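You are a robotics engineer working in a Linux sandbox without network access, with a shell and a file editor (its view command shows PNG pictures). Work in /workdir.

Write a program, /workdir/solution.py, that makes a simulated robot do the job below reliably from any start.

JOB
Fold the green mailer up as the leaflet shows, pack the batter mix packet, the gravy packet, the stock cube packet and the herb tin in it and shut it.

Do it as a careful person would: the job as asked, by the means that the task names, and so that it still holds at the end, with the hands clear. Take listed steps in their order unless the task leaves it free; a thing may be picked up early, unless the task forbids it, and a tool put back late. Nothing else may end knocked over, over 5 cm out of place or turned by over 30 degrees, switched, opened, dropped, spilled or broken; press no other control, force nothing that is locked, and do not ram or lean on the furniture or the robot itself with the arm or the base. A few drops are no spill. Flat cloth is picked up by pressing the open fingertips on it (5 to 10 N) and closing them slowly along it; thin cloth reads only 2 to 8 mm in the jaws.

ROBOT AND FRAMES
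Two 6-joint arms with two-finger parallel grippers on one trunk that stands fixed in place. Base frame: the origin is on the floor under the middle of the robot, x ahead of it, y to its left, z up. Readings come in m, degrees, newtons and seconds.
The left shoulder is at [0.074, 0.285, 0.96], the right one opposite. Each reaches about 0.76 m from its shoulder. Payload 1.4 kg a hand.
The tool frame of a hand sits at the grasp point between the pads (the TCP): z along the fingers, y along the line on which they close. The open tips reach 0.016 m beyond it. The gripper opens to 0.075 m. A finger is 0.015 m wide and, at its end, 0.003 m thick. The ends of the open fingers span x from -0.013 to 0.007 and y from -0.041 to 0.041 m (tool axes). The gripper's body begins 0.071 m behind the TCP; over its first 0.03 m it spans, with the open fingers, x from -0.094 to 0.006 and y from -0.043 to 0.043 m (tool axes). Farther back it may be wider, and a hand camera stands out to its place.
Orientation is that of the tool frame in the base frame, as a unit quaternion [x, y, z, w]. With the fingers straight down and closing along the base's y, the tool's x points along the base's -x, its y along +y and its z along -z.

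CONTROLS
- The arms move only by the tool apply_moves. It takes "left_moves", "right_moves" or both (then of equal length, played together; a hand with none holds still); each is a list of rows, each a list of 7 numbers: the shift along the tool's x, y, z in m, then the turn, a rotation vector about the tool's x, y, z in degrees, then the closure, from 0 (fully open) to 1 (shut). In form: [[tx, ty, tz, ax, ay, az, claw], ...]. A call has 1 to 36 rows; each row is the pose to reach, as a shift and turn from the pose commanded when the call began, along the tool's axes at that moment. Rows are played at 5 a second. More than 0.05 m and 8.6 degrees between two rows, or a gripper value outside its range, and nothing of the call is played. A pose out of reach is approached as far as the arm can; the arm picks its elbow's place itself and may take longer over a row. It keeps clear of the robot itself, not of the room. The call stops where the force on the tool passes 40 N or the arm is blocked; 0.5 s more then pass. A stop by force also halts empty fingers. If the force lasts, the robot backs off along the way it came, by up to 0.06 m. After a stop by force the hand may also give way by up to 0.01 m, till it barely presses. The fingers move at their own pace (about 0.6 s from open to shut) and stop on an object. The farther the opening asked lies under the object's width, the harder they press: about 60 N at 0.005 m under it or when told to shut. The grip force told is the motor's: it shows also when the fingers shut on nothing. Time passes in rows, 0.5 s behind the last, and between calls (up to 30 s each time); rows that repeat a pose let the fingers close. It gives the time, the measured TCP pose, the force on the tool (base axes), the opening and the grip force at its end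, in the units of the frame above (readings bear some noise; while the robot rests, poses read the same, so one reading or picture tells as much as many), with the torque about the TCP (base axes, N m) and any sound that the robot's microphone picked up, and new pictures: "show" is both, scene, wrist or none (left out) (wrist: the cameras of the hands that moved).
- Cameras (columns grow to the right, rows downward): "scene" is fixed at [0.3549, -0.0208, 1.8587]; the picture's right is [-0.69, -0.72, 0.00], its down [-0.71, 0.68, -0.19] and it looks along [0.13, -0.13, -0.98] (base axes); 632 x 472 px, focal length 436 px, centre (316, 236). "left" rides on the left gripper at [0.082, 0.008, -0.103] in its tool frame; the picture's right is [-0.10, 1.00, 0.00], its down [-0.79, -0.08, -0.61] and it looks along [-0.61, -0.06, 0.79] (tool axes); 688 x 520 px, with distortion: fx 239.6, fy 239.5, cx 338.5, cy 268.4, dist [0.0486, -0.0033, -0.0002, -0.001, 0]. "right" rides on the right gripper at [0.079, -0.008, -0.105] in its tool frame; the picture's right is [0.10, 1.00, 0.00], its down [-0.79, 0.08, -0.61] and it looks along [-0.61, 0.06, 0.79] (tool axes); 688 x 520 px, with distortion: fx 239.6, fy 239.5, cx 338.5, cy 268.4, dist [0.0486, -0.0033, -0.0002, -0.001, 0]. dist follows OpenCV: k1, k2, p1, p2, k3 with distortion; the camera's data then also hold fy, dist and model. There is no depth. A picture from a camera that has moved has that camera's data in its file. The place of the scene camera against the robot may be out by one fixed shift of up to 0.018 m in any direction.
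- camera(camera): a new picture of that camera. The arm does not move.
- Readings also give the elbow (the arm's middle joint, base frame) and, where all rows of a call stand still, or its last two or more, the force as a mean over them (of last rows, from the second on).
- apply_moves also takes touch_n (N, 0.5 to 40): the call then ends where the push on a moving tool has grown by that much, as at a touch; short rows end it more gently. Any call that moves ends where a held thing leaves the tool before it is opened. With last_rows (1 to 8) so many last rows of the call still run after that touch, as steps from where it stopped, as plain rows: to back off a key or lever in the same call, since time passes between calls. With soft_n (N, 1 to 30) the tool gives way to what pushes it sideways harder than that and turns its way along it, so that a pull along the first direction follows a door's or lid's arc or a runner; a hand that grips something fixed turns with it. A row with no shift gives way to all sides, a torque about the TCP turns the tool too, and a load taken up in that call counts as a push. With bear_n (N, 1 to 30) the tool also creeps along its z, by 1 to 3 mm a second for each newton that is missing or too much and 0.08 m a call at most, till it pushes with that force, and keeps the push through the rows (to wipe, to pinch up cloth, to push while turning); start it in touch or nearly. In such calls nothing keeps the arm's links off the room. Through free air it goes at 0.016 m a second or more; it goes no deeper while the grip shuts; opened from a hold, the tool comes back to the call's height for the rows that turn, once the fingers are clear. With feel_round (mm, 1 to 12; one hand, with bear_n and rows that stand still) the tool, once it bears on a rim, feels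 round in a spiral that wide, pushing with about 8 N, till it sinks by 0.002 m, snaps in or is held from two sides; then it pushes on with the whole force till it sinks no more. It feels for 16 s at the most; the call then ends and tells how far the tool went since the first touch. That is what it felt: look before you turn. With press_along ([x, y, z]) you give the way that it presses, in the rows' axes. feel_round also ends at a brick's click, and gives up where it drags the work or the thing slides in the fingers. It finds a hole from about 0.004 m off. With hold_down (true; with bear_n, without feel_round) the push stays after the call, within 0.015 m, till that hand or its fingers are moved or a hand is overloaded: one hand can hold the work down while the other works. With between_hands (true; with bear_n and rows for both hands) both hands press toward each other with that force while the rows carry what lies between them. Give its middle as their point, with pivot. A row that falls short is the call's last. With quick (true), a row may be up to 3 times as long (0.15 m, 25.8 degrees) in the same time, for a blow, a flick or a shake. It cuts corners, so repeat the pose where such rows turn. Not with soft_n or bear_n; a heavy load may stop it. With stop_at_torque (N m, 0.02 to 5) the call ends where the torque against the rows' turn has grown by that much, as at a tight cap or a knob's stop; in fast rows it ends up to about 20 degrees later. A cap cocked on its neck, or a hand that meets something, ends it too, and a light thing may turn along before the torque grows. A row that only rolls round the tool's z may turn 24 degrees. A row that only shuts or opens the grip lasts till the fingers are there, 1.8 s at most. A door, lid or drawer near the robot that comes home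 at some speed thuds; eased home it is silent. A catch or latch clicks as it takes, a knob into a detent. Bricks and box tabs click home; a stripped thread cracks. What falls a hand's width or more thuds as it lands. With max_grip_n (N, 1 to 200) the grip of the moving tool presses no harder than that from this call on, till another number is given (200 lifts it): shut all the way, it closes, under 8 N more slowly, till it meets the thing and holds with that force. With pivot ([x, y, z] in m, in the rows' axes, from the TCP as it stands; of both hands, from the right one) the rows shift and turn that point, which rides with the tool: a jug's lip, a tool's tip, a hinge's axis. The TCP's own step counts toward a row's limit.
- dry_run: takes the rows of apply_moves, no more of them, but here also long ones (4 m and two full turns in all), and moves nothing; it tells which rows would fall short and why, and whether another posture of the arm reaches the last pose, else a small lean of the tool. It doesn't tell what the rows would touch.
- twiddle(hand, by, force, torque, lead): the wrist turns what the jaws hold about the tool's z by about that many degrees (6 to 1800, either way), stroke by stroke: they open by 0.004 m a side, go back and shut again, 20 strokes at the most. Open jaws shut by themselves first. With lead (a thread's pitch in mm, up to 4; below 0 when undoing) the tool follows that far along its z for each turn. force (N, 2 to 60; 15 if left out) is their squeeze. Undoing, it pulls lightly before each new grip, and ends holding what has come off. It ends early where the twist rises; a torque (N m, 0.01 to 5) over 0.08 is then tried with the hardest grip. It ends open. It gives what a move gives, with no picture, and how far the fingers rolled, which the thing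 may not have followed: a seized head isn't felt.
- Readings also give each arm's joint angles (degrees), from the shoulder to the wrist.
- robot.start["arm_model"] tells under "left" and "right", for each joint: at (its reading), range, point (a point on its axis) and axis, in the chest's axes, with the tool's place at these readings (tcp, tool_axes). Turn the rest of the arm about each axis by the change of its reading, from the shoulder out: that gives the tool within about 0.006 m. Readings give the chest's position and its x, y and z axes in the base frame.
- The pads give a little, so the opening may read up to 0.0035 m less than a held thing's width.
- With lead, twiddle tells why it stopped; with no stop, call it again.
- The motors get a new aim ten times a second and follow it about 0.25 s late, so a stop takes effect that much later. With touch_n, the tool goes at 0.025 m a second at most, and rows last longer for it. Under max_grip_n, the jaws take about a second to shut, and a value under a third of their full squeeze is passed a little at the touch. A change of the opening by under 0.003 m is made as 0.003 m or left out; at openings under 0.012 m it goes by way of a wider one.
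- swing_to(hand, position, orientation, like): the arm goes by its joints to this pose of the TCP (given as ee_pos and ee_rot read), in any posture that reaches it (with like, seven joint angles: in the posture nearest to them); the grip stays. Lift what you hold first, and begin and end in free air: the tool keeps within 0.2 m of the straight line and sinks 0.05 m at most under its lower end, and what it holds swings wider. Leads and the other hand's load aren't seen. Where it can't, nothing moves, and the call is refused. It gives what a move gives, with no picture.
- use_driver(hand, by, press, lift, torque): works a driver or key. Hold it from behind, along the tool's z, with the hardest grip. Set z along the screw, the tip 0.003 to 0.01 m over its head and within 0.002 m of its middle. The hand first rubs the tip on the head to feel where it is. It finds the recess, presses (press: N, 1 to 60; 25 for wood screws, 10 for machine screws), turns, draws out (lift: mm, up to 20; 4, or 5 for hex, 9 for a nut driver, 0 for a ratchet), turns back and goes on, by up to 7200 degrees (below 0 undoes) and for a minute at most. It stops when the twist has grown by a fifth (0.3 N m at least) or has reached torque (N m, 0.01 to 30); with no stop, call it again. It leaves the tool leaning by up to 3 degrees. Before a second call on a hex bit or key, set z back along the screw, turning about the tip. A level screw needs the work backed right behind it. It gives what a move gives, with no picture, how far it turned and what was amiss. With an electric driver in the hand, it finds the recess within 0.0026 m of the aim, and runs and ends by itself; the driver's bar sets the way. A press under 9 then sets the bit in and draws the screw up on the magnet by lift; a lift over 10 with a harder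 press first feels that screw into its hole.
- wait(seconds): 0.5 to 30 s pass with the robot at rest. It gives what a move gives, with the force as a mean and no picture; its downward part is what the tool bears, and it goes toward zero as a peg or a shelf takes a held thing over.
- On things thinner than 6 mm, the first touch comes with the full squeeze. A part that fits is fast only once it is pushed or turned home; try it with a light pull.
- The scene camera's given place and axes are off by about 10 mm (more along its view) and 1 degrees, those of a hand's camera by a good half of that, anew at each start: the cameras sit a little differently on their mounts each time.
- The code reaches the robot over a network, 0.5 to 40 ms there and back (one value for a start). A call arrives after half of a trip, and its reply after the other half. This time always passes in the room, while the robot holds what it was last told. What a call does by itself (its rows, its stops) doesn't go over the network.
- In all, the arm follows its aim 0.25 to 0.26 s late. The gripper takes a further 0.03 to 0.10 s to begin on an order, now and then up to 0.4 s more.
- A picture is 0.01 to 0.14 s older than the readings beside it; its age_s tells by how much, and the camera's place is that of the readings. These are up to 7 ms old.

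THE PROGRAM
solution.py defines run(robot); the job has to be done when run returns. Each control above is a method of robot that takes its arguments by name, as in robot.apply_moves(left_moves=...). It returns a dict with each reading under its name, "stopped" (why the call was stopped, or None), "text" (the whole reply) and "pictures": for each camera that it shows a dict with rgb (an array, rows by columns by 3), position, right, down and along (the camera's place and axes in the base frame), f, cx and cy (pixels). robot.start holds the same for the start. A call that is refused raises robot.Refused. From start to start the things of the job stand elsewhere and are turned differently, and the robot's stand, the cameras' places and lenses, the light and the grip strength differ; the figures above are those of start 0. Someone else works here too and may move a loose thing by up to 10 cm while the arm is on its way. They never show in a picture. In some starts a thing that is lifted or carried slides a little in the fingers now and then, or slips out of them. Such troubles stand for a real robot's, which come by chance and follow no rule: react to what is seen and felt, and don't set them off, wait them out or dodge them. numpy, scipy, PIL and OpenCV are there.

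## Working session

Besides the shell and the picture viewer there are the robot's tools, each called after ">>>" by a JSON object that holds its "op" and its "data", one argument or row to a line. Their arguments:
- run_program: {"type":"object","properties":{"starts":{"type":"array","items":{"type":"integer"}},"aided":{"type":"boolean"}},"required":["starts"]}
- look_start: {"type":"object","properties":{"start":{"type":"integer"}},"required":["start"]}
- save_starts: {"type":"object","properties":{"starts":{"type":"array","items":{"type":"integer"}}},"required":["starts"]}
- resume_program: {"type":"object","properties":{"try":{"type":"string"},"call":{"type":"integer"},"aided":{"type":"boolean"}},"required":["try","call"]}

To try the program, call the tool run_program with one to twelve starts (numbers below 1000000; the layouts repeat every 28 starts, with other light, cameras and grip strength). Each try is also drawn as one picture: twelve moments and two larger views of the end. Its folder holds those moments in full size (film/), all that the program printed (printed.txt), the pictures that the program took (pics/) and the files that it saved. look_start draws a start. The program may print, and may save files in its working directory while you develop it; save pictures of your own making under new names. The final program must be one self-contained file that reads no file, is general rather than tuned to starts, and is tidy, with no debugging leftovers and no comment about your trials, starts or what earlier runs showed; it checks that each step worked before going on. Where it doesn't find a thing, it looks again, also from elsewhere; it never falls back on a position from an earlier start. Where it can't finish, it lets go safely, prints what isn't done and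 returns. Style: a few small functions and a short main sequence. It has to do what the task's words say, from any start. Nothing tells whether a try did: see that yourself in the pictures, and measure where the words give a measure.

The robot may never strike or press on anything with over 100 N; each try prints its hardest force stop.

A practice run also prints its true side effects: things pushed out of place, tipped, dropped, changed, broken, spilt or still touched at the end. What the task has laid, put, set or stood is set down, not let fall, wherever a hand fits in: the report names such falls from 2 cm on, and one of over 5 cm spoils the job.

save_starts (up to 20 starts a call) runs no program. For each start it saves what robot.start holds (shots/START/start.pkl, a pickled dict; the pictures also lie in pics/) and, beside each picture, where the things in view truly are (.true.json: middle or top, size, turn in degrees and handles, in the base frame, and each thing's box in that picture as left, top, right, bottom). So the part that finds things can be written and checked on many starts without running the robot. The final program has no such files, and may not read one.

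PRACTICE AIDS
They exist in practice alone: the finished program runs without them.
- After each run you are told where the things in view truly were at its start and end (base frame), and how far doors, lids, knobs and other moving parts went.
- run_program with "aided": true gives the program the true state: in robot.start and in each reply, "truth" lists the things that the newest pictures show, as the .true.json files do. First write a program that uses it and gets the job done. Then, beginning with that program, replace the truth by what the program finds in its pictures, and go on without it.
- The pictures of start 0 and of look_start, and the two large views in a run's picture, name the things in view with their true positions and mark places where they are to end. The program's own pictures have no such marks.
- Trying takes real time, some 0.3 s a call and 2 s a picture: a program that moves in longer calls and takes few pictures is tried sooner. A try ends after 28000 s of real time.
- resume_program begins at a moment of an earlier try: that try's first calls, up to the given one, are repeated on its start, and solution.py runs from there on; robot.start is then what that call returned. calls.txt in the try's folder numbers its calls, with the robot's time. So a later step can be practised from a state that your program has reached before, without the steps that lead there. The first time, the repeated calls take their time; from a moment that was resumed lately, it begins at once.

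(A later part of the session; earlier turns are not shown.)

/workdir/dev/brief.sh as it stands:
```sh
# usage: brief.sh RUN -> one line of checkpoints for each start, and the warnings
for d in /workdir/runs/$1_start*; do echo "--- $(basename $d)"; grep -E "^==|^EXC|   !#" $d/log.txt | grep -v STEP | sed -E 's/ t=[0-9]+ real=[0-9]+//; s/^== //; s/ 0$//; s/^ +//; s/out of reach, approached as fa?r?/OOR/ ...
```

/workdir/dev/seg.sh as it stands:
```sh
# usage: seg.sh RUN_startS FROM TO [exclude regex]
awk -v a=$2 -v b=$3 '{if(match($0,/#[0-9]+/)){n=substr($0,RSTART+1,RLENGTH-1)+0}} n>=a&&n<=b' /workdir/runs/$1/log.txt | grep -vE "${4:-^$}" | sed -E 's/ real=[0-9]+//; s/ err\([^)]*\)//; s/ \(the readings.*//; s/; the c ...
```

```bash
cd /workdir; cat dev/mk.sh; cat dev/b2.sh; cat src/g_main.py
```

```text
# usage: bash dev/mk.sh ["python lines"]  -> development solution.py
cd /workdir; cat src/[a-z]_*.py > dev/core.py; cat dev/core.py dev/wrap.py > solution.py; echo "$1" >> solution.py
# only what departs from the plain run
bash /workdir/dev/brief.sh $1 52 | sed -E 's/#[0-9]+ (slide_blank|raise_front|lift_front_edge|lift_lid|pinch_up_wing|raise_back|fold_flaps [RL]|fold_side [RL]|crease_side [RL]|set_back R|flatten_wing L|carry_mailer|swing_lid_shut|crease_tuck|pack_item [a-z ]{5})\|/./g; s/!#[0-9]+ heard click, click\|/cc/g; s/stopped stopped in row [0-9]+/stop/g; s/!#[0-9]+ GAP ?/G/g' | cut -c1-${2:-500} | paste - -


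# ---------------------------------------------------------------- the job

STEPS = (
    ('find the mailer', survey),
    ('lay it within reach', lambda rig: repeat(rig, lambda: lies_at(rig, rig.spot), slide_blank, tries=5)),
    ('fold the front wall', lambda rig: until(rig, lambda: rig.angle('front') > 84, raise_front)),
    ('fold the back wall', lambda rig: until(rig, lambda: rig.angle('back') > 82, raise_back)),
    ('fold the ears in', lambda rig: fold_on_both_sides(rig, EARS)),
    ('fold the side walls', fold_side_walls),
    ('pack the packets and the tin', pack),
    ("fold the lid's wings", fold_wings),
    ('fold the tuck flap and shut the lid', shut_lid),
)


def run(robot):
    rig = Rig(robot)
    for number, (_, step) in enumerate(STEPS):
        try:
            step(rig)
        except (Unfinished, Stopped, robot.Refused) as trouble:
            print(f'Gave up ({trouble}). Not done:', '; '.join(name for name, _ in STEPS[number:]))
            let_go(rig)
            return
    print('The mailer is folded, packed and shut.')
```

```bash
cd /workdir; bash dev/mk.sh "STOP=r'^(?!slide|lift_front|pack).* 4\$'"; tail -3 solution.py; python3 -c "import ast;ast.parse(open('solution.py').read())"
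```

```text
        rig.robot.camera(camera=c); t.update(_D.now)
    _log('      PEEK',' '.join(f"{_AB[k]}={t[_TRUE[k]]['now']}" for k in names if _TRUE[k] in t))
STOP=r'^(?!slide|lift_front|pack).* 4$'
```

>>> {"op": "run_program", "data": {
  "starts": [205,201,184,190,178,204,151,152,153,198],
  "aided": true
}}

```text
start 205: the program ran to its end; ended at 1488 s after 1060 calls; force stops 0; side effects: none; picture: runs/150_start205/film.png
truly, at the start (base frame, m): green mailer middle [0.304, 0.133, 0.741], turned -74.0 degrees; batter mix packet middle [0.22, -0.234, 0.755], turned 101.0 degrees; green mailer inside top [0.307, 0.134, 0.743], turned -74.0 degrees; gravy packet middle [0.293, -0.224, 0.754], turned 96.0 degrees; stock cube packet middle [0.366, -0.213, 0.753], turned 100.0 degrees; herb tin middle [0.44, -0.202, 0.754], turned 95.0 degrees; small steel tray middle [0.327, -0.219, 0.746], turned 98.0 degrees; green mailer right front ear middle [0.248, -0.024, 0.741], turned to -0.0 degrees (shut 90.0, open 0.0); green mailer right outer wall middle [0.343, -0.003, 0.741], turned to 0.0 degrees (shut 90.0, open 0.0); green mailer front wall middle [0.209, 0.105, 0.741], turned to 0.0 degrees (shut 90.0, open 0.0); green mailer right wall top middle [0.353, -0.037, 0.741], turned to 0.0 degrees (shut 90.0, open 0.0); green mailer right inner wall middle [0.363, -0.071, 0.741], turned to 0.0 degrees (shut 90.0, open 0.0); green mailer right back ear middle [0.435, 0.031, 0.741], turned to 0.0 degrees (shut 90.0, open 0.0); green mailer back wall middle [0.399, 0.161, 0.741], turned to -0.0 degrees (shut 90.0, open 0.0); green mailer left front ear middle [0.172, 0.234, 0.741], turned to -0.0 degrees (shut 90.0, open 0.0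); green mailer left outer wall middle [0.264, 0.268, 0.741], turned to 0.0 degrees (shut 90.0, open 0.0)
truly, at the end (base frame, m): green mailer left wall top middle [0.358, 0.3, 0.807], turned to 82.3 degrees (shut 90.0, open 0.0); green mailer left lid wing middle [0.358, 0.293, 0.78], turned to 89.1 degrees (shut 90.0, open 0.0); green mailer left outer wall middle [0.357, 0.304, 0.774], turned to 89.6 degrees (shut 90.0, open 0.0); green mailer left inner wall middle [0.358, 0.297, 0.775], turned to 97.0 degrees (shut 90.0, open 0.0); green mailer right wall top middle [0.367, 0.09, 0.807], turned to 83.7 degrees (shut 90.0, open 0.0); green mailer right outer wall middle [0.367, 0.087, 0.774], turned to 89.6 degrees (shut 90.0, open 0.0); green mailer right inner wall middle [0.367, 0.094, 0.775], turned to 95.6 degrees (shut 90.0, open 0.0); green mailer right lid wing middle [0.366, 0.098, 0.78], turned to 89.3 degrees (shut 90.0, open 0.0); green mailer lid middle [0.362, 0.195, 0.804], turned to 90.9 degrees (shut 90.0, open 0.0); small steel tray middle [0.327, -0.219, 0.746], turned 98.0 degrees; green mailer front wall middle [0.295, 0.192, 0.774], turned to 89.2 degrees (shut 90.0, open 0.0); green mailer tuck flap middle [0.298, 0.192, 0.773], turned to 88.8 degrees (shut 90.0, open 0.0); green mailer back wall middle [0.428, 0.198, 0.774], turned to 91.2 degrees (shut 90.0, open 0.0)
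truly, parts that move: green mailer right front ear turns from 90 (shut) to 0 (open) degrees: -0 at the start, -55.3 to 156 on the way, 89.6 at the end; green mailer right outer wall turns from 90 (shut) to 0 (open) degrees: 0 at the start, 0 to 90.5 on the way, 89.6 at the end; green mailer front wall turns from 90 (shut) to 0 (open) degrees: 0 at the start, 0 to 154.6 on the way, 89.2 at the end; green mailer right wall top turns from 90 (shut) to 0 (open) degrees: 0 at the start, -11.1 to 99.5 on the way, 83.7 at the end; green mailer right inner wall turns from 90 (shut) to 0 (open) degrees: 0 at the start, -11.8 to 109.8 on the way, 95.6 at the end; green mailer right back ear turns from 90 (shut) to 0 (open) degrees: 0 at the start, -64.3 to 151.5 on the way, 89.9 at the end; green mailer back wall turns from 90 (shut) to 0 (open) degrees: -0 at the start, -0 to 158.8 on the way, 91.2 at the end; green mailer left front ear turns from 90 (shut) to 0 (open) degrees: -0 at the start, -57 to 159 on the way, 89.6 at the end
Stopped in pack_item: the stock cube packet didn't get to its place
== #1060 END t=1488 real=2701

start 201: the program ran to its end; ended at 1362 s after 1002 calls; force stops 0; side effects: none; picture: runs/150_start201/film.png
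truly, at the start (base frame, m): green mailer middle [0.449, 0.132, 0.741], turned -125.0 degrees; batter mix packet middle [0.492, -0.162, 0.755], turned -18.0 degrees; green mailer inside top [0.453, 0.13, 0.743], turned -125.0 degrees; gravy packet middle [0.465, -0.231, 0.754], turned -23.0 degrees; stock cube packet middle [0.438, -0.3, 0.753], turned -19.0 degrees; herb tin middle [0.412, -0.369, 0.754], turned -24.0 degrees; green mailer right front ear middle [0.292, 0.077, 0.741], turned to -0.0 degrees (shut 90.0, open 0.0); small steel tray middle [0.453, -0.263, 0.746], turned -21.0 degrees; green mailer right outer wall middle [0.369, 0.016, 0.741], turned to 0.0 degrees (shut 90.0, open 0.0); green mailer right wall top middle [0.349, -0.014, 0.741], turned to 0.0 degrees (shut 90.0, open 0.0); green mailer right inner wall middle [0.329, -0.043, 0.741], turned to 0.0 degrees (shut 90.0, open 0.0); green mailer front wall middle [0.368, 0.188, 0.741], turned to 0.0 degrees (shut 90.0, open 0.0); green mailer right back ear middle [0.453, -0.034, 0.741], turned to 0.0 degrees (shut 90.0, open 0.0); green mailer right lid wing middle [0.543, -0.08, 0.741], turned to 0.0 degrees (shut 90.0, open 0.0); green mailer back wall middle [0.531, 0.076, 0.741], turned to -0.0 degrees (shut 90.0, open 0.0); green mailer left front ear middle [0.445, 0.299, 0.741], turned to -0.0 degrees (shut 90.0, open 0.0)
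truly, at the end (base frame, m): green mailer left wall top middle [0.384, 0.27, 0.807], turned to 82.4 degrees (shut 90.0, open 0.0); green mailer left outer wall middle [0.384, 0.274, 0.774], turned to 89.6 degrees (shut 90.0, open 0.0); green mailer left lid wing middle [0.383, 0.263, 0.78], turned to 89.1 degrees (shut 90.0, open 0.0); green mailer left inner wall middle [0.384, 0.267, 0.775], turned to 96.9 degrees (shut 90.0, open 0.0); green mailer right wall top middle [0.383, 0.06, 0.807], turned to 83.4 degrees (shut 90.0, open 0.0); green mailer right outer wall middle [0.383, 0.057, 0.774], turned to 89.6 degrees (shut 90.0, open 0.0); green mailer right lid wing middle [0.383, 0.068, 0.78], turned to 89.1 degrees (shut 90.0, open 0.0); green mailer right inner wall middle [0.383, 0.064, 0.775], turned to 95.9 degrees (shut 90.0, open 0.0); green mailer lid middle [0.384, 0.165, 0.804], turned to 90.9 degrees (shut 90.0, open 0.0); green mailer front wall middle [0.316, 0.165, 0.774], turned to 89.2 degrees (shut 90.0, open 0.0); green mailer tuck flap middle [0.319, 0.165, 0.773], turned to 88.8 degrees (shut 90.0, open 0.0); green mailer back wall middle [0.449, 0.165, 0.774], turned to 91.2 degrees (shut 90.0, open 0.0); small steel tray middle [0.453, -0.263, 0.746], turned -21.0 degrees
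truly, parts that move: green mailer right front ear turns from 90 (shut) to 0 (open) degrees: -0 at the start, -27.9 to 154.4 on the way, 89.6 at the end; green mailer right outer wall turns from 90 (shut) to 0 (open) degrees: 0 at the start, -0.1 to 90.4 on the way, 89.6 at the end; green mailer right wall top turns from 90 (shut) to 0 (open) degrees: 0 at the start, -0.4 to 98.2 on the way, 83.4 at the end; green mailer right inner wall turns from 90 (shut) to 0 (open) degrees: 0 at the start, -0.2 to 99.7 on the way, 95.9 at the end; green mailer front wall turns from 90 (shut) to 0 (open) degrees: 0 at the start, 0 to 146.9 on the way, 89.2 at the end; green mailer right back ear turns from 90 (shut) to 0 (open) degrees: 0 at the start, -29.3 to 152.2 on the way, 90.1 at the end; green mailer right lid wing turns from 90 (shut) to 0 (open) degrees: 0 at the start, 0 to 150.8 on the way, 89.1 at the end; green mailer back wall turns from 90 (shut) to 0 (open) degrees: -0 at the start, -0 to 148.6 on the way, 91.2 at the end
Stopped in slide_blank: a fingertip came down past the table's edge
== #1002 END t=1362 real=2373

start 184: the program ran to its end; ended at 1377 s after 982 calls; force stops 0; side effects: none; picture: runs/150_start184/film.png
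truly, at the start (base frame, m): green mailer middle [0.331, 0.18, 0.741], turned -143.0 degrees; batter mix packet middle [0.404, -0.259, 0.755], turned 94.0 degrees; green mailer inside top [0.333, 0.177, 0.743], turned -143.0 degrees; gravy packet middle [0.478, -0.258, 0.754], turned 89.0 degrees; stock cube packet middle [0.552, -0.256, 0.753], turned 93.0 degrees; herb tin middle [0.626, -0.255, 0.754], turned 88.0 degrees; green mailer back wall middle [0.39, 0.1, 0.741], turned to -0.0 degrees (shut 90.0, open 0.0); green mailer right back ear middle [0.281, 0.021, 0.741], turned to 0.0 degrees (shut 90.0, open 0.0); green mailer right outer wall middle [0.218, 0.096, 0.741], turned to -0.0 degrees (shut 90.0, open 0.0); green mailer right wall top middle [0.189, 0.075, 0.741], turned to -0.0 degrees (shut 90.0, open 0.0); green mailer lid middle [0.448, 0.022, 0.741], turned to 0.0 degrees (shut 90.0, open 0.0); green mailer right lid wing middle [0.351, -0.051, 0.741], turned to 0.0 degrees (shut 90.0, open 0.0); green mailer right inner wall middle [0.16, 0.054, 0.741], turned to -0.0 degrees (shut 90.0, open 0.0); green mailer front wall middle [0.272, 0.259, 0.741], turned to 0.0 degrees (shut 90.0, open 0.0); green mailer right front ear middle [0.164, 0.178, 0.741], turned to -0.0 degrees (shut 90.0, open 0.0); green mailer left back ear middle [0.498, 0.182, 0.741], turned to 0.0 degrees (shut 90.0, open 0.0)
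truly, at the end (base frame, m): green mailer middle [0.388, 0.186, 0.741], turned -89.0 degrees; green mailer left wall top middle [0.386, 0.291, 0.807], turned to 81.6 degrees (shut 90.0, open 0.0); green mailer left outer wall middle [0.386, 0.294, 0.774], turned to 89.6 degrees (shut 90.0, open 0.0); green mailer left lid wing middle [0.386, 0.283, 0.78], turned to 89.1 degrees (shut 90.0, open 0.0); green mailer left inner wall middle [0.386, 0.287, 0.775], turned to 97.7 degrees (shut 90.0, open 0.0); green mailer right wall top middle [0.39, 0.081, 0.807], turned to 89.0 degrees (shut 90.0, open 0.0); green mailer right outer wall middle [0.39, 0.077, 0.774], turned to 89.6 degrees (shut 90.0, open 0.0); green mailer right inner wall middle [0.39, 0.084, 0.775], turned to 90.4 degrees (shut 90.0, open 0.0); green mailer right lid wing middle [0.39, 0.09, 0.78], turned to 92.1 degrees (shut 90.0, open 0.0); green mailer lid middle [0.388, 0.186, 0.804], turned to 90.9 degrees (shut 90.0, open 0.0); green mailer front wall middle [0.321, 0.184, 0.774], turned to 89.2 degrees (shut 90.0, open 0.0); green mailer tuck flap middle [0.324, 0.184, 0.773], turned to 88.8 degrees (shut 90.0, open 0.0); green mailer back wall middle [0.454, 0.187, 0.774], turned to 91.2 degrees (shut 90.0, open 0.0); small steel tray middle [0.513, -0.257, 0.746], turned 91.0 degrees
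truly, parts that move: green mailer back wall turns from 90 (shut) to 0 (open) degrees: -0 at the start, -0 to 153 on the way, 91.2 at the end; green mailer right back ear turns from 90 (shut) to 0 (open) degrees: 0 at the start, -44.7 to 154.2 on the way, 90 at the end; green mailer right outer wall turns from 90 (shut) to 0 (open) degrees: -0 at the start, -0 to 90.4 on the way, 89.6 at the end; green mailer right wall top turns from 90 (shut) to 0 (open) degrees: -0 at the start, -0 to 98.6 on the way, 89 at the end; green mailer lid turns from 90 (shut) to 0 (open) degrees: 0 at the start, -6.7 to 90.9 on the way, 90.9 at the end; green mailer right lid wing turns from 90 (shut) to 0 (open) degrees: 0 at the start, 0 to 159.5 on the way, 92.1 at the end; green mailer right inner wall turns from 90 (shut) to 0 (open) degrees: -0 at the start, -0 to 102.7 on the way, 90.4 at the end; green mailer front wall turns from 90 (shut) to 0 (open) degrees: 0 at the start, 0 to 153.9 on the way, 89.2 at the end
Stopped in pack_item: the gravy packet didn't get to its place
== #982 END t=1377 real=2417

start 190: the program ran to its end; ended at 1307 s after 937 calls; force stops 0; side effects: none; picture: runs/150_start190/film.png
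truly, at the start (base frame, m): green mailer middle [0.424, 0.2, 0.741], turned -27.0 degrees; batter mix packet middle [0.523, -0.161, 0.755], turned 16.0 degrees; green mailer inside top [0.426, 0.203, 0.743], turned -27.0 degrees; gravy packet middle [0.54, -0.233, 0.754], turned 11.0 degrees; stock cube packet middle [0.557, -0.305, 0.753], turned 15.0 degrees; herb tin middle [0.574, -0.377, 0.754], turned 10.0 degrees; green mailer front wall middle [0.379, 0.111, 0.741], turned to 0.0 degrees (shut 90.0, open 0.0); green mailer left front ear middle [0.259, 0.173, 0.741], turned to -0.0 degrees (shut 90.0, open 0.0); green mailer right front ear middle [0.5, 0.052, 0.741], turned to -0.0 degrees (shut 90.0, open 0.0); green mailer left outer wall middle [0.298, 0.263, 0.741], turned to -0.0 degrees (shut 90.0, open 0.0); green mailer left wall top middle [0.266, 0.279, 0.741], turned to -0.0 degrees (shut 90.0, open 0.0); green mailer right outer wall middle [0.55, 0.136, 0.741], turned to 0.0 degrees (shut 90.0, open 0.0); green mailer left inner wall middle [0.234, 0.295, 0.741], turned to -0.0 degrees (shut 90.0, open 0.0); green mailer back wall middle [0.469, 0.288, 0.741], turned to -0.0 degrees (shut 90.0, open 0.0); green mailer right wall top middle [0.582, 0.12, 0.741], turned to 0.0 degrees (shut 90.0, open 0.0); green mailer left back ear middle [0.347, 0.348, 0.741], turned to 0.0 degrees (shut 90.0, open 0.0)
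truly, at the end (base frame, m): herb tin middle [0.334, -0.103, 0.753], turned -173.0 degrees; green mailer left wall top middle [0.179, -0.076, 0.807], turned to 84.7 degrees (shut 90.0, open 0.0); green mailer left outer wall middle [0.176, -0.076, 0.774], turned to 89.6 degrees (shut 90.0, open 0.0); green mailer lid middle [0.281, -0.046, 0.849], turned to 49.5 degrees (shut 90.0, open 0.0); green mailer tuck flap middle [0.289, -0.116, 0.872], turned to 83.0 degrees (shut 90.0, open 0.0); green mailer right lid wing middle [0.38, -0.052, 0.831], turned to 89.2 degrees (shut 90.0, open 0.0); green mailer back wall middle [0.276, 0.002, 0.774], turned to 89.7 degrees (shut 90.0, open 0.0); green mailer right wall top middle [0.388, -0.052, 0.806], turned to 94.4 degrees (shut 90.0, open 0.0); small steel tray middle [0.549, -0.262, 0.746], turned 13.0 degrees; green mailer right outer wall middle [0.391, -0.051, 0.774], turned to 89.6 degrees (shut 90.0, open 0.0); green mailer right inner wall middle [0.384, -0.052, 0.774], turned to 84.9 degrees (shut 90.0, open 0.0); green mailer front wall middle [0.291, -0.13, 0.774], turned to 89.5 degrees (shut 90.0, open 0.0); leaflet middle [0.902, 0.1, 0.873], turned -99.0 degrees
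truly, parts that move: green mailer front wall turns from 90 (shut) to 0 (open) degrees: 0 at the start, 0 to 153.8 on the way, 89.5 at the end; green mailer left front ear turns from 90 (shut) to 0 (open) degrees: -0 at the start, -54.2 to 159.9 on the way, 89.6 at the end; green mailer right front ear turns from 90 (shut) to 0 (open) degrees: -0 at the start, -52.5 to 161.1 on the way, 89.6 at the end; green mailer left outer wall turns from 90 (shut) to 0 (open) degrees: -0 at the start, -0 to 90.4 on the way, 89.6 at the end; green mailer left wall top turns from 90 (shut) to 0 (open) degrees: -0 at the start, -0 to 99.7 on the way, 84.7 at the end; green mailer right outer wall turns from 90 (shut) to 0 (open) degrees: 0 at the start, 0 to 90.4 on the way, 89.6 at the end; green mailer left inner wall turns from 90 (shut) to 0 (open) degrees: -0 at the start, -0 to 96 on the way, 94.6 at the end; green mailer back wall turns from 90 (shut) to 0 (open) degrees: -0 at the start, -0 to 152.6 on the way, 89.7 at the end
EXC Unfinished("the mailer isn't to be seen") [('shut_lid', 1704), ('repeat', 2131), ('repeat', 994), ('look_it_over', 1020)]

start 178: the program ran to its end; ended at 1522 s after 1080 calls; force stops 0; side effects: none; picture: runs/150_start178/film.png
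truly, at the start (base frame, m): green mailer middle [0.368, 0.188, 0.741], turned -89.0 degrees; batter mix packet middle [0.471, -0.13, 0.755], turned 116.0 degrees; green mailer inside top [0.372, 0.188, 0.743], turned -89.0 degrees; gravy packet middle [0.539, -0.101, 0.754], turned 111.0 degrees; stock cube packet middle [0.608, -0.073, 0.753], turned 115.0 degrees; herb tin middle [0.676, -0.045, 0.754], turned 110.0 degrees; green mailer front wall middle [0.269, 0.186, 0.741], turned to 0.0 degrees (shut 90.0, open 0.0); green mailer back wall middle [0.467, 0.19, 0.741], turned to -0.0 degrees (shut 90.0, open 0.0); green mailer right outer wall middle [0.371, 0.047, 0.741], turned to 0.0 degrees (shut 90.0, open 0.0); green mailer right front ear middle [0.273, 0.051, 0.741], turned to -0.0 degrees (shut 90.0, open 0.0); green mailer left outer wall middle [0.365, 0.329, 0.741], turned to 0.0 degrees (shut 90.0, open 0.0); green mailer right wall top middle [0.371, 0.011, 0.741], turned to 0.0 degrees (shut 90.0, open 0.0); green mailer right back ear middle [0.468, 0.055, 0.741], turned to 0.0 degrees (shut 90.0, open 0.0); green mailer left front ear middle [0.268, 0.321, 0.741], turned to -0.0 degrees (shut 90.0, open 0.0); green mailer left back ear middle [0.463, 0.325, 0.741], turned to 0.0 degrees (shut 90.0, open 0.0); green mailer left wall top middle [0.365, 0.365, 0.741], turned to 0.0 degrees (shut 90.0, open 0.0)
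truly, at the end (base frame, m): green mailer left wall top middle [0.372, 0.295, 0.807], turned to 80.5 degrees (shut 90.0, open 0.0); green mailer left outer wall middle [0.372, 0.298, 0.774], turned to 89.7 degrees (shut 90.0, open 0.0); green mailer left lid wing middle [0.372, 0.287, 0.78], turned to 89.1 degrees (shut 90.0, open 0.0); green mailer left inner wall middle [0.372, 0.291, 0.776], turned to 98.8 degrees (shut 90.0, open 0.0); green mailer right wall top middle [0.383, 0.085, 0.806], turned to 94.2 degrees (shut 90.0, open 0.0); green mailer right outer wall middle [0.383, 0.081, 0.774], turned to 89.6 degrees (shut 90.0, open 0.0); green mailer right inner wall middle [0.383, 0.089, 0.774], turned to 85.1 degrees (shut 90.0, open 0.0); green mailer right lid wing middle [0.382, 0.094, 0.78], turned to 92.0 degrees (shut 90.0, open 0.0); green mailer lid middle [0.378, 0.19, 0.804], turned to 90.9 degrees (shut 90.0, open 0.0); green mailer front wall middle [0.311, 0.186, 0.774], turned to 89.2 degrees (shut 90.0, open 0.0); green mailer tuck flap middle [0.314, 0.186, 0.773], turned to 88.8 degrees (shut 90.0, open 0.0); green mailer back wall middle [0.443, 0.193, 0.774], turned to 91.2 degrees (shut 90.0, open 0.0); small steel tray middle [0.571, -0.088, 0.746], turned 113.0 degrees
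truly, parts that move: green mailer front wall turns from 90 (shut) to 0 (open) degrees: 0 at the start, 0 to 155 on the way, 89.2 at the end; green mailer back wall turns from 90 (shut) to 0 (open) degrees: -0 at the start, -0 to 153.1 on the way, 91.2 at the end; green mailer right outer wall turns from 90 (shut) to 0 (open) degrees: 0 at the start, 0 to 90.5 on the way, 89.6 at the end; green mailer right front ear turns from 90 (shut) to 0 (open) degrees: -0 at the start, -56.4 to 162.5 on the way, 89.6 at the end; green mailer left outer wall turns from 90 (shut) to 0 (open) degrees: 0 at the start, 0 to 90.4 on the way, 89.7 at the end; green mailer right wall top turns from 90 (shut) to 0 (open) degrees: 0 at the start, 0 to 99.2 on the way, 94.2 at the end; green mailer right back ear turns from 90 (shut) to 0 (open) degrees: 0 at the start, -45.9 to 159.7 on the way, 90 at the end; green mailer left front ear turns from 90 (shut) to 0 (open) degrees: -0 at the start, -58.2 to 156.4 on the way, 89.6 at the end
== #1080 END t=1522 real=2499

start 204: the program ran to its end; ended at 1226 s after 911 calls; force stops 0; side effects: none; picture: runs/150_start204/film.png
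truly, at the start (base frame, m): green mailer middle [0.302, 0.13, 0.741], turned -79.0 degrees; batter mix packet middle [0.465, -0.249, 0.755], turned 54.0 degrees; green mailer inside top [0.306, 0.131, 0.743], turned -79.0 degrees; gravy packet middle [0.522, -0.295, 0.754], turned 49.0 degrees; stock cube packet middle [0.58, -0.342, 0.753], turned 53.0 degrees; herb tin middle [0.637, -0.388, 0.754], turned 48.0 degrees; green mailer right front ear middle [0.233, -0.021, 0.741], turned to -0.0 degrees (shut 90.0, open 0.0); green mailer right outer wall middle [0.33, -0.008, 0.741], turned to 0.0 degrees (shut 90.0, open 0.0); green mailer front wall middle [0.205, 0.111, 0.741], turned to 0.0 degrees (shut 90.0, open 0.0); green mailer right wall top middle [0.337, -0.043, 0.741], turned to 0.0 degrees (shut 90.0, open 0.0); green mailer right inner wall middle [0.343, -0.078, 0.741], turned to 0.0 degrees (shut 90.0, open 0.0); green mailer right back ear middle [0.424, 0.017, 0.741], turned to 0.0 degrees (shut 90.0, open 0.0); green mailer back wall middle [0.4, 0.15, 0.741], turned to -0.0 degrees (shut 90.0, open 0.0); small steel tray middle [0.549, -0.317, 0.746], turned 51.0 degrees; green mailer left front ear middle [0.18, 0.244, 0.741], turned to -0.0 degrees (shut 90.0, open 0.0); green mailer left outer wall middle [0.275, 0.269, 0.741], turned to 0.0 degrees (shut 90.0, open 0.0)
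truly, at the end (base frame, m): green mailer left wall top middle [0.37, 0.295, 0.807], turned to 80.3 degrees (shut 90.0, open 0.0); green mailer left outer wall middle [0.37, 0.298, 0.774], turned to 89.7 degrees (shut 90.0, open 0.0); green mailer left lid wing middle [0.371, 0.287, 0.78], turned to 89.1 degrees (shut 90.0, open 0.0); green mailer left inner wall middle [0.37, 0.291, 0.776], turned to 98.9 degrees (shut 90.0, open 0.0); green mailer right wall top middle [0.388, 0.085, 0.806], turned to 92.2 degrees (shut 90.0, open 0.0); green mailer right outer wall middle [0.389, 0.082, 0.774], turned to 89.6 degrees (shut 90.0, open 0.0); green mailer right inner wall middle [0.388, 0.089, 0.774], turned to 87.1 degrees (shut 90.0, open 0.0); green mailer right lid wing middle [0.387, 0.094, 0.78], turned to 92.0 degrees (shut 90.0, open 0.0); green mailer lid middle [0.379, 0.19, 0.804], turned to 90.9 degrees (shut 90.0, open 0.0); green mailer front wall middle [0.312, 0.184, 0.774], turned to 89.2 degrees (shut 90.0, open 0.0); green mailer tuck flap middle [0.315, 0.184, 0.773], turned to 88.8 degrees (shut 90.0, open 0.0); green mailer back wall middle [0.445, 0.196, 0.774], turned to 91.2 degrees (shut 90.0, open 0.0); small steel tray middle [0.549, -0.317, 0.746], turned 51.0 degrees
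truly, parts that move: green mailer right front ear turns from 90 (shut) to 0 (open) degrees: -0 at the start, -51.6 to 160.3 on the way, 89.6 at the end; green mailer right outer wall turns from 90 (shut) to 0 (open) degrees: 0 at the start, 0 to 90.4 on the way, 89.6 at the end; green mailer front wall turns from 90 (shut) to 0 (open) degrees: 0 at the start, 0 to 153.2 on the way, 89.2 at the end; green mailer right wall top turns from 90 (shut) to 0 (open) degrees: 0 at the start, 0 to 98.2 on the way, 92.2 at the end; green mailer right inner wall turns from 90 (shut) to 0 (open) degrees: 0 at the start, 0 to 98.5 on the way, 87.1 at the end; green mailer right back ear turns from 90 (shut) to 0 (open) degrees: 0 at the start, -50.9 to 157 on the way, 90 at the end; green mailer back wall turns from 90 (shut) to 0 (open) degrees: -0 at the start, -0 to 154.8 on the way, 91.2 at the end; green mailer left front ear turns from 90 (shut) to 0 (open) degrees: -0 at the start, -51.6 to 156.2 on the way, 89.6 at the end
== #911 END t=1226 real=2177

start 151: the program ran to its end; ended at 1307 s after 951 calls; force stops 0; side effects: none; picture: runs/150_start151/film.png
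truly, at the start (base frame, m): green mailer middle [0.302, 0.125, 0.741], turned -92.0 degrees; batter mix packet middle [0.468, -0.428, 0.755], turned -157.0 degrees; green mailer inside top [0.306, 0.125, 0.743], turned -92.0 degrees; gravy packet middle [0.443, -0.359, 0.754], turned -162.0 degrees; stock cube packet middle [0.418, -0.289, 0.753], turned -158.0 degrees; herb tin middle [0.393, -0.219, 0.754], turned -163.0 degrees; green mailer right outer wall middle [0.297, -0.016, 0.741], turned to 0.0 degrees (shut 90.0, open 0.0); green mailer right wall top middle [0.296, -0.052, 0.741], turned to 0.0 degrees (shut 90.0, open 0.0); green mailer right front ear middle [0.2, -0.007, 0.741], turned to -0.0 degrees (shut 90.0, open 0.0); green mailer right inner wall middle [0.295, -0.087, 0.741], turned to 0.0 degrees (shut 90.0, open 0.0); green mailer right back ear middle [0.395, -0.013, 0.741], turned to 0.0 degrees (shut 90.0, open 0.0); green mailer front wall middle [0.203, 0.128, 0.741], turned to 0.0 degrees (shut 90.0, open 0.0); green mailer back wall middle [0.401, 0.122, 0.741], turned to -0.0 degrees (shut 90.0, open 0.0); green mailer right lid wing middle [0.496, -0.003, 0.741], turned to 0.0 degrees (shut 90.0, open 0.0); green mailer lid middle [0.498, 0.119, 0.741], turned to 0.0 degrees (shut 90.0, open 0.0); green mailer left outer wall middle [0.306, 0.266, 0.741], turned to 0.0 degrees (shut 90.0, open 0.0)
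truly, at the end (base frame, m): green mailer left wall top middle [0.403, 0.284, 0.807], turned to 84.3 degrees (shut 90.0, open 0.0); green mailer left outer wall middle [0.403, 0.287, 0.774], turned to 89.6 degrees (shut 90.0, open 0.0); green mailer left lid wing middle [0.402, 0.276, 0.78], turned to 89.1 degrees (shut 90.0, open 0.0); green mailer left inner wall middle [0.403, 0.28, 0.775], turned to 95.0 degrees (shut 90.0, open 0.0); green mailer right wall top middle [0.4, 0.074, 0.807], turned to 82.5 degrees (shut 90.0, open 0.0); green mailer right outer wall middle [0.4, 0.07, 0.774], turned to 89.6 degrees (shut 90.0, open 0.0); green mailer right inner wall middle [0.4, 0.078, 0.775], turned to 96.8 degrees (shut 90.0, open 0.0); green mailer right lid wing middle [0.4, 0.083, 0.78], turned to 91.7 degrees (shut 90.0, open 0.0); green mailer lid middle [0.402, 0.179, 0.804], turned to 90.9 degrees (shut 90.0, open 0.0); green mailer front wall middle [0.334, 0.18, 0.774], turned to 89.2 degrees (shut 90.0, open 0.0); green mailer tuck flap middle [0.337, 0.18, 0.773], turned to 88.8 degrees (shut 90.0, open 0.0); green mailer back wall middle [0.467, 0.178, 0.774], turned to 91.2 degrees (shut 90.0, open 0.0); small steel tray middle [0.431, -0.326, 0.746], turned -160.0 degrees
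truly, parts that move: green mailer right outer wall turns from 90 (shut) to 0 (open) degrees: 0 at the start, 0 to 90.4 on the way, 89.6 at the end; green mailer right wall top turns from 90 (shut) to 0 (open) degrees: 0 at the start, -1.1 to 98.2 on the way, 82.5 at the end; green mailer right front ear turns from 90 (shut) to 0 (open) degrees: -0 at the start, -40.8 to 158.7 on the way, 89.6 at the end; green mailer right inner wall turns from 90 (shut) to 0 (open) degrees: 0 at the start, -0.9 to 110.2 on the way, 96.8 at the end; green mailer right back ear turns from 90 (shut) to 0 (open) degrees: 0 at the start, -35.6 to 159.1 on the way, 90 at the end; green mailer front wall turns from 90 (shut) to 0 (open) degrees: 0 at the start, 0 to 150.3 on the way, 89.2 at the end; green mailer back wall turns from 90 (shut) to 0 (open) degrees: -0 at the start, -0.1 to 150.4 on the way, 91.2 at the end; green mailer right lid wing turns from 90 (shut) to 0 (open) degrees: 0 at the start, 0 to 159.8 on the way, 91.7 at the end
== #951 END t=1307 real=2307

start 152: the program ran to its end; ended at 1471 s after 1060 calls; force stops 0; side effects: none; picture: runs/150_start152/film.png
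truly, at the start (base frame, m): green mailer middle [0.46, 0.295, 0.741], turned -121.0 degrees; batter mix packet middle [0.398, -0.112, 0.755], turned 111.0 degrees; green mailer inside top [0.464, 0.292, 0.743], turned -121.0 degrees; gravy packet middle [0.468, -0.089, 0.754], turned 106.0 degrees; stock cube packet middle [0.539, -0.066, 0.753], turned 110.0 degrees; herb tin middle [0.609, -0.043, 0.754], turned 105.0 degrees; green mailer right front ear middle [0.307, 0.229, 0.741], turned to -0.0 degrees (shut 90.0, open 0.0); green mailer right outer wall middle [0.388, 0.174, 0.741], turned to 0.0 degrees (shut 90.0, open 0.0); green mailer right wall top middle [0.369, 0.143, 0.741], turned to 0.0 degrees (shut 90.0, open 0.0); green mailer right inner wall middle [0.351, 0.112, 0.741], turned to 0.0 degrees (shut 90.0, open 0.0); green mailer front wall middle [0.375, 0.345, 0.741], turned to 0.0 degrees (shut 90.0, open 0.0); green mailer right back ear middle [0.475, 0.129, 0.741], turned to 0.0 degrees (shut 90.0, open 0.0); green mailer back wall middle [0.545, 0.244, 0.741], turned to -0.0 degrees (shut 90.0, open 0.0); green mailer left front ear middle [0.446, 0.46, 0.741], turned to -0.0 degrees (shut 90.0, open 0.0); green mailer right lid wing middle [0.568, 0.089, 0.741], turned to 0.0 degrees (shut 90.0, open 0.0); green mailer left outer wall middle [0.533, 0.416, 0.741], turned to 0.0 degrees (shut 90.0, open 0.0)
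truly, at the end (base frame, m): green mailer left wall top middle [0.379, 0.294, 0.807], turned to 81.6 degrees (shut 90.0, open 0.0); green mailer left lid wing middle [0.379, 0.286, 0.78], turned to 89.6 degrees (shut 90.0, open 0.0); green mailer left outer wall middle [0.379, 0.297, 0.774], turned to 89.6 degrees (shut 90.0, open 0.0); green mailer left inner wall middle [0.379, 0.29, 0.775], turned to 97.7 degrees (shut 90.0, open 0.0); green mailer right wall top middle [0.389, 0.084, 0.807], turned to 89.2 degrees (shut 90.0, open 0.0); green mailer right outer wall middle [0.39, 0.08, 0.774], turned to 89.6 degrees (shut 90.0, open 0.0); green mailer right lid wing middle [0.389, 0.092, 0.78], turned to 90.9 degrees (shut 90.0, open 0.0); green mailer right inner wall middle [0.389, 0.087, 0.775], turned to 90.1 degrees (shut 90.0, open 0.0); green mailer lid middle [0.384, 0.189, 0.804], turned to 90.9 degrees (shut 90.0, open 0.0); green mailer front wall middle [0.317, 0.185, 0.774], turned to 89.2 degrees (shut 90.0, open 0.0); green mailer tuck flap middle [0.32, 0.185, 0.773], turned to 88.8 degrees (shut 90.0, open 0.0); small steel tray middle [0.501, -0.079, 0.746], turned 108.0 degrees; green mailer back wall middle [0.45, 0.192, 0.774], turned to 91.2 degrees (shut 90.0, open 0.0)
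truly, parts that move: green mailer right front ear turns from 90 (shut) to 0 (open) degrees: -0 at the start, -55.6 to 157.3 on the way, 89.6 at the end; green mailer right outer wall turns from 90 (shut) to 0 (open) degrees: 0 at the start, 0 to 90.4 on the way, 89.6 at the end; green mailer right wall top turns from 90 (shut) to 0 (open) degrees: 0 at the start, -0.1 to 99.8 on the way, 89.2 at the end; green mailer right inner wall turns from 90 (shut) to 0 (open) degrees: 0 at the start, 0 to 100.6 on the way, 90.1 at the end; green mailer front wall turns from 90 (shut) to 0 (open) degrees: 0 at the start, 0 to 155.3 on the way, 89.2 at the end; green mailer right back ear turns from 90 (shut) to 0 (open) degrees: 0 at the start, -54 to 154.9 on the way, 90.1 at the end; green mailer back wall turns from 90 (shut) to 0 (open) degrees: -0 at the start, -0.1 to 155.5 on the way, 91.2 at the end; green mailer left front ear turns from 90 (shut) to 0 (open) degrees: -0 at the start, -59.2 to 162.8 on the way, 89.6 at the end
== #1060 END t=1471 real=2557

start 153: the program ran to its end; ended at 1316 s after 978 calls; force stops 0; side effects: none; picture: runs/150_start153/film.png
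truly, at the start (base frame, m): green mailer middle [0.454, 0.107, 0.741], turned -37.0 degrees; batter mix packet middle [0.509, -0.339, 0.755], turned 94.0 degrees; green mailer inside top [0.457, 0.11, 0.743], turned -37.0 degrees; gravy packet middle [0.583, -0.337, 0.754], turned 89.0 degrees; stock cube packet middle [0.657, -0.336, 0.753], turned 93.0 degrees; herb tin middle [0.731, -0.334, 0.754], turned 88.0 degrees; green mailer left front ear middle [0.288, 0.111, 0.741], turned to -0.0 degrees (shut 90.0, open 0.0); green mailer front wall middle [0.394, 0.029, 0.741], turned to 0.0 degrees (shut 90.0, open 0.0); green mailer left outer wall middle [0.342, 0.193, 0.741], turned to 0.0 degrees (shut 90.0, open 0.0); green mailer left wall top middle [0.314, 0.215, 0.741], turned to 0.0 degrees (shut 90.0, open 0.0); green mailer left inner wall middle [0.286, 0.236, 0.741], turned to 0.0 degrees (shut 90.0, open 0.0); green mailer right front ear middle [0.502, -0.052, 0.741], turned to -0.0 degrees (shut 90.0, open 0.0); green mailer left back ear middle [0.407, 0.267, 0.741], turned to 0.0 degrees (shut 90.0, open 0.0); green mailer back wall middle [0.515, 0.186, 0.741], turned to -0.0 degrees (shut 90.0, open 0.0); green mailer right outer wall middle [0.566, 0.022, 0.741], turned to 0.0 degrees (shut 90.0, open 0.0); green mailer right wall top middle [0.595, 0.0, 0.741], turned to 0.0 degrees (shut 90.0, open 0.0)
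truly, at the end (base frame, m): green mailer middle [0.384, 0.18, 0.741], turned -89.0 degrees; green mailer left wall top middle [0.381, 0.285, 0.807], turned to 83.6 degrees (shut 90.0, open 0.0); green mailer left outer wall middle [0.381, 0.289, 0.774], turned to 89.6 degrees (shut 90.0, open 0.0); green mailer left lid wing middle [0.381, 0.278, 0.78], turned to 89.1 degrees (shut 90.0, open 0.0); green mailer left inner wall middle [0.381, 0.282, 0.775], turned to 95.7 degrees (shut 90.0, open 0.0); green mailer right wall top middle [0.386, 0.075, 0.807], turned to 86.7 degrees (shut 90.0, open 0.0); green mailer right outer wall middle [0.386, 0.072, 0.774], turned to 89.6 degrees (shut 90.0, open 0.0); green mailer right inner wall middle [0.386, 0.079, 0.775], turned to 92.7 degrees (shut 90.0, open 0.0); green mailer right lid wing middle [0.386, 0.084, 0.78], turned to 91.8 degrees (shut 90.0, open 0.0); green mailer lid middle [0.384, 0.18, 0.804], turned to 90.9 degrees (shut 90.0, open 0.0); green mailer front wall middle [0.317, 0.179, 0.774], turned to 89.2 degrees (shut 90.0, open 0.0); green mailer tuck flap middle [0.32, 0.179, 0.773], turned to 88.8 degrees (shut 90.0, open 0.0); green mailer back wall middle [0.45, 0.182, 0.774], turned to 91.2 degrees (shut 90.0, open 0.0); small steel tray middle [0.617, -0.336, 0.746], turned 91.0 degrees
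truly, parts that move: green mailer left front ear turns from 90 (shut) to 0 (open) degrees: -0 at the start, -57.8 to 156.5 on the way, 89.6 at the end; green mailer front wall turns from 90 (shut) to 0 (open) degrees: 0 at the start, 0 to 154.9 on the way, 89.2 at the end; green mailer left outer wall turns from 90 (shut) to 0 (open) degrees: 0 at the start, 0 to 90.4 on the way, 89.6 at the end; green mailer left wall top turns from 90 (shut) to 0 (open) degrees: 0 at the start, 0 to 99.8 on the way, 83.6 at the end; green mailer left inner wall turns from 90 (shut) to 0 (open) degrees: 0 at the start, 0 to 97.7 on the way, 95.7 at the end; green mailer right front ear turns from 90 (shut) to 0 (open) degrees: -0 at the start, -55 to 156 on the way, 89.6 at the end; green mailer left back ear turns from 90 (shut) to 0 (open) degrees: 0 at the start, -50.7 to 155.1 on the way, 89.6 at the end; green mailer back wall turns from 90 (shut) to 0 (open) degrees: -0 at the start, -0 to 154.7 on the way, 91.2 at the end
== #978 END t=1316 real=2312

start 198: the program ran to its end; ended at 1315 s after 949 calls; force stops 0; side effects: none; picture: runs/150_start198/film.png
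truly, at the start (base frame, m): green mailer middle [0.401, 0.178, 0.741], turned -127.0 degrees; batter mix packet middle [0.578, -0.393, 0.755], turned -154.0 degrees; green mailer inside top [0.404, 0.176, 0.743], turned -127.0 degrees; gravy packet middle [0.548, -0.325, 0.754], turned -159.0 degrees; stock cube packet middle [0.519, -0.257, 0.753], turned -155.0 degrees; herb tin middle [0.49, -0.189, 0.754], turned -160.0 degrees; green mailer right wall top middle [0.295, 0.037, 0.741], turned to 0.0 degrees (shut 90.0, open 0.0); green mailer right outer wall middle [0.317, 0.065, 0.741], turned to 0.0 degrees (shut 90.0, open 0.0); green mailer right front ear middle [0.242, 0.129, 0.741], turned to -0.0 degrees (shut 90.0, open 0.0); green mailer right inner wall middle [0.274, 0.008, 0.741], turned to 0.0 degrees (shut 90.0, open 0.0); green mailer right back ear middle [0.399, 0.012, 0.741], turned to 0.0 degrees (shut 90.0, open 0.0); green mailer front wall middle [0.322, 0.237, 0.741], turned to 0.0 degrees (shut 90.0, open 0.0); green mailer back wall middle [0.48, 0.119, 0.741], turned to -0.0 degrees (shut 90.0, open 0.0); pot stand frame middle [0.505, -0.715, 0.749], turned -90.0 degrees; green mailer right lid wing middle [0.487, -0.037, 0.741], turned to 0.0 degrees (shut 90.0, open 0.0); green mailer lid middle [0.558, 0.061, 0.741], turned to 0.0 degrees (shut 90.0, open 0.0)
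truly, at the end (base frame, m): green mailer left wall top middle [0.419, 0.298, 0.807], turned to 83.2 degrees (shut 90.0, open 0.0); green mailer left outer wall middle [0.42, 0.302, 0.774], turned to 89.6 degrees (shut 90.0, open 0.0); green mailer left lid wing middle [0.418, 0.29, 0.78], turned to 90.5 degrees (shut 90.0, open 0.0); green mailer left inner wall middle [0.419, 0.294, 0.775], turned to 96.1 degrees (shut 90.0, open 0.0); green mailer right wall top middle [0.392, 0.09, 0.806], turned to 94.2 degrees (shut 90.0, open 0.0); green mailer right outer wall middle [0.391, 0.086, 0.774], turned to 89.6 degrees (shut 90.0, open 0.0); green mailer right inner wall middle [0.392, 0.093, 0.774], turned to 85.2 degrees (shut 90.0, open 0.0); green mailer right lid wing middle [0.393, 0.099, 0.78], turned to 93.2 degrees (shut 90.0, open 0.0); green mailer lid middle [0.406, 0.194, 0.804], turned to 90.9 degrees (shut 90.0, open 0.0); green mailer front wall middle [0.339, 0.203, 0.774], turned to 89.2 degrees (shut 90.0, open 0.0); green mailer tuck flap middle [0.342, 0.202, 0.773], turned to 88.8 degrees (shut 90.0, open 0.0); green mailer back wall middle [0.471, 0.185, 0.774], turned to 91.2 degrees (shut 90.0, open 0.0); small steel tray middle [0.535, -0.294, 0.746], turned -157.0 degrees
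truly, parts that move: green mailer right wall top turns from 90 (shut) to 0 (open) degrees: 0 at the start, 0 to 98.2 on the way, 94.2 at the end; green mailer right outer wall turns from 90 (shut) to 0 (open) degrees: 0 at the start, 0 to 90.4 on the way, 89.6 at the end; green mailer right front ear turns from 90 (shut) to 0 (open) degrees: -0 at the start, -57.4 to 156.9 on the way, 89.6 at the end; green mailer right inner wall turns from 90 (shut) to 0 (open) degrees: 0 at the start, 0 to 102.6 on the way, 85.2 at the end; green mailer right back ear turns from 90 (shut) to 0 (open) degrees: 0 at the start, -63.2 to 158.7 on the way, 90 at the end; green mailer front wall turns from 90 (shut) to 0 (open) degrees: 0 at the start, 0 to 156.2 on the way, 89.2 at the end; green mailer back wall turns from 90 (shut) to 0 (open) degrees: -0 at the start, -0 to 158.4 on the way, 91.2 at the end; green mailer right lid wing turns from 90 (shut) to 0 (open) degrees: 0 at the start, -0.1 to 161.3 on the way, 93.2 at the end
== #949 END t=1315 real=2265
```

```bash
cd /workdir; cp sol_142.py solution.py; bash dev/b2.sh 150
```

```text
--- 150_start151	.....#58 pinch_up_wing 1|......cc.#421 flatten_wing|.cc...........!#920 stop (left hand): the held|#951 END|
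--- 150_start152	...........cc.#411 flatten_wing|.cc...............#1060 END|
--- 150_start153	.#49 slide_blank 1|..........cc.#434 flatten_wing|.cc..........!#947 stop (left hand): the held|#978 END|
--- 150_start178	.....#53 pinch_up_wing 1|......cc.#416 flatten_wing|.cc...............!#1049 stop (left hand): the hel|#1080 END|
--- 150_start184	.#48 slide_blank 1|....#84 pinch_up_wing 1|......cc.#443 flatten_wing|.cc..!#590 stop (right hand): the hel|#599 pack_item gravy 1|........!#951 stop (left hand): the held|#982 END|
--- 150_start190	.#49 slide_blank 1|..........cc.#427 flatten_wing|.cc..........!#898 stop (left hand): the held|!#922 L hand OOR row 8 (row 8: the arm would meet th|!#922 the L forearm leant on something, up  |!#924 L hand OOR row 1 (row 1: the arm would meet th|!#926 L hand OOR row 1 (row 1: the arm would meet th|!#928 L hand OOR row 1 (row 1: the arm would meet th|!#930 L hand OOR row 1 (row 1: the arm would meet th|!#932 L hand OOR row 1 (row 1: the arm would meet th|!#934 L hand OOR row 1 (row 1: the arm wo
--- 150_start198	............cc.#426 flatten_wing|.cc..........#902 swing_lid_shut 1|#949 END|
--- 150_start201	.#36 slide_blank 1|...........cc.#439 flatten_wing|.cc............!#971 stop (left hand): the held|#1002 END|
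--- 150_start204	...........cc.#403 flatten_wing|.cc..........!#881 stop (left hand): the held|#911 END|
--- 150_start205	.....G5|G4|G7|......#383 fold_side R 1|G7|G6|#440 fold_side R 2|!#458 R hand OOR row 1 (row 1: the arm can't take th|cc!#466 R hand OOR row 1 (row 1: the arm can't take th|.#486 flatten_wing|.cc...!#674 stop (right hand): the hel|#683 pack_item stock 1|.......!#998 stop (left hand): the held|#1013 swing_lid_shut 1|#1060 END|
```

```bash
cd /workdir; bash dev/seg.sh 150_start190 880 937 'zzzz' | cut -c1-260
```

```text
#881 bear_down r(103 23 75) e(2 -2 -3) F(1 -1 0) g0 
#884 bear_down r(99 28 69) e(-2 3 1) F(2 0 7) g0 
#885 bear_down r(99 28 68) e(-1 3 0) F(2 0 9) g0 
#886 hold_right_wall r(100 27 66) e(-1 2 -2) F(1 1 15) g0 
#887 travel<approach l(27 93 249) e(2 -3 -2) F(0 -4 -1) g64 IK!6
#888 LOOK l 0.93 d(-1 0 0)
#890 swing_lid_shut l(25 84 230) e(0 2 7) F(0 3 0) g64 
#897 swing_lid_shut l(26 80 164) e(1 8 -7) F(1 -2 2) g64 Lid=-4 Tk=146 
   !#898 stopped stopped in row 8 (left hand): the held thing left the tool
#899 swing_lid_shut l(20 40 144) e(-5 -5 -14) F(2 4 1) g37 Lid=3 Tk=144 
#900 swing_lid_shut l(18 -26 102) e(-7 6 2) F(0 3 1) g37 M+(-1 -8 3 t0) Lid=54 Tk=138 RW=94 
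#901 swing_lid_shut l(21 -40 85) e(-4 17 2) F(-1 0 7) g60 M+(-1 3 -1 t0) Lid=80 Tk=121 
#902 swing_lid_shut l(20 -46 72) e(-5 19 5) F(-2 -1 13) g75 Lid=84 Tk=94 
#903 withdraw<swing_lid_shut l(22 -46 74) e(-3 19 7) F(-2 1 5) g75 
#905 withdraw<swing_lid_shut r(94 26 68) e(-7 1 0) F(2 0 5) g0 RW=97 
#906 withdraw<swing_lid_shut r(99 26 133) e(-2 1 -10) F(0 -1 -1) g0 M+(13 5 11 t19) Lid=50 Tk=88 RW=88 
#907 travel<stand_back l(-171 -13 168) e(-1 -3 -2) F(2 -1 -1) g6 M+(3 -5 -3 t17) Tk=83 
#909 travel<stand_back r(228 -56 146) e(-2 6 -4) F(1 -1 -1) g0 M+(-123 -228 85 t0) 
#913 LOOK slr 0.01 0.18 at(390 183 -90) Lid~35/50 Tk~85/83
#918 LOOK slr 0.01 0.55 at(282 -71 1) F~89/90 B~90/90 Lid~50/50 Tk~80/83 RW~97/89
   !#922 left hand out of reach, approached as fa row 8 (row 8: the arm would meet the robot's body; short by 0.012 m and 6.0 degrees)
   !#922 the left forearm leant on something, up  
   !#924 left hand out of reach, approached as fa row 1 (row 1: the arm would meet the robot's body; short by 0.012 m and 6.0 degrees)
   !#926 left hand out of reach, approached as fa row 1 (row 1: the arm would meet the robot's body; short by 0.012 m and 6.0 degrees)
   !#928 left hand out of reach, approached as fa row 1 (row 1: the arm would meet the robot's body; short by 0.012 m and 6.0 degrees)
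#929 travel<stand_back l(-174 90 219) e(0 0 0) F(0 1 0) g0 IK!5
   !#930 left hand out of reach, approached as fa row 1 (row 1: the arm would meet the robot's body; short by 0.006 m and 2.0 degrees)
   !#932 left hand out of reach, approached as fa row 1 (row 1: the arm would meet the robot's body; short by 0.004 m and 2.0 degrees)
   !#934 left hand out of reach, approached as fa row 1 (row 1: the arm would meet the robot's body; short by 0.005 m and 1.0 degrees)
   !#936 left hand out of reach, approached as fa row 1 (row 1: the arm would meet the robot's body; short by 0.004 m and 1.0 degrees)
EXC Unfinished("the mailer isn't to be seen") [('shut_lid', 1704), ('repeat', 2131), ('repeat', 994), ('look_it_over', 1020)]
```

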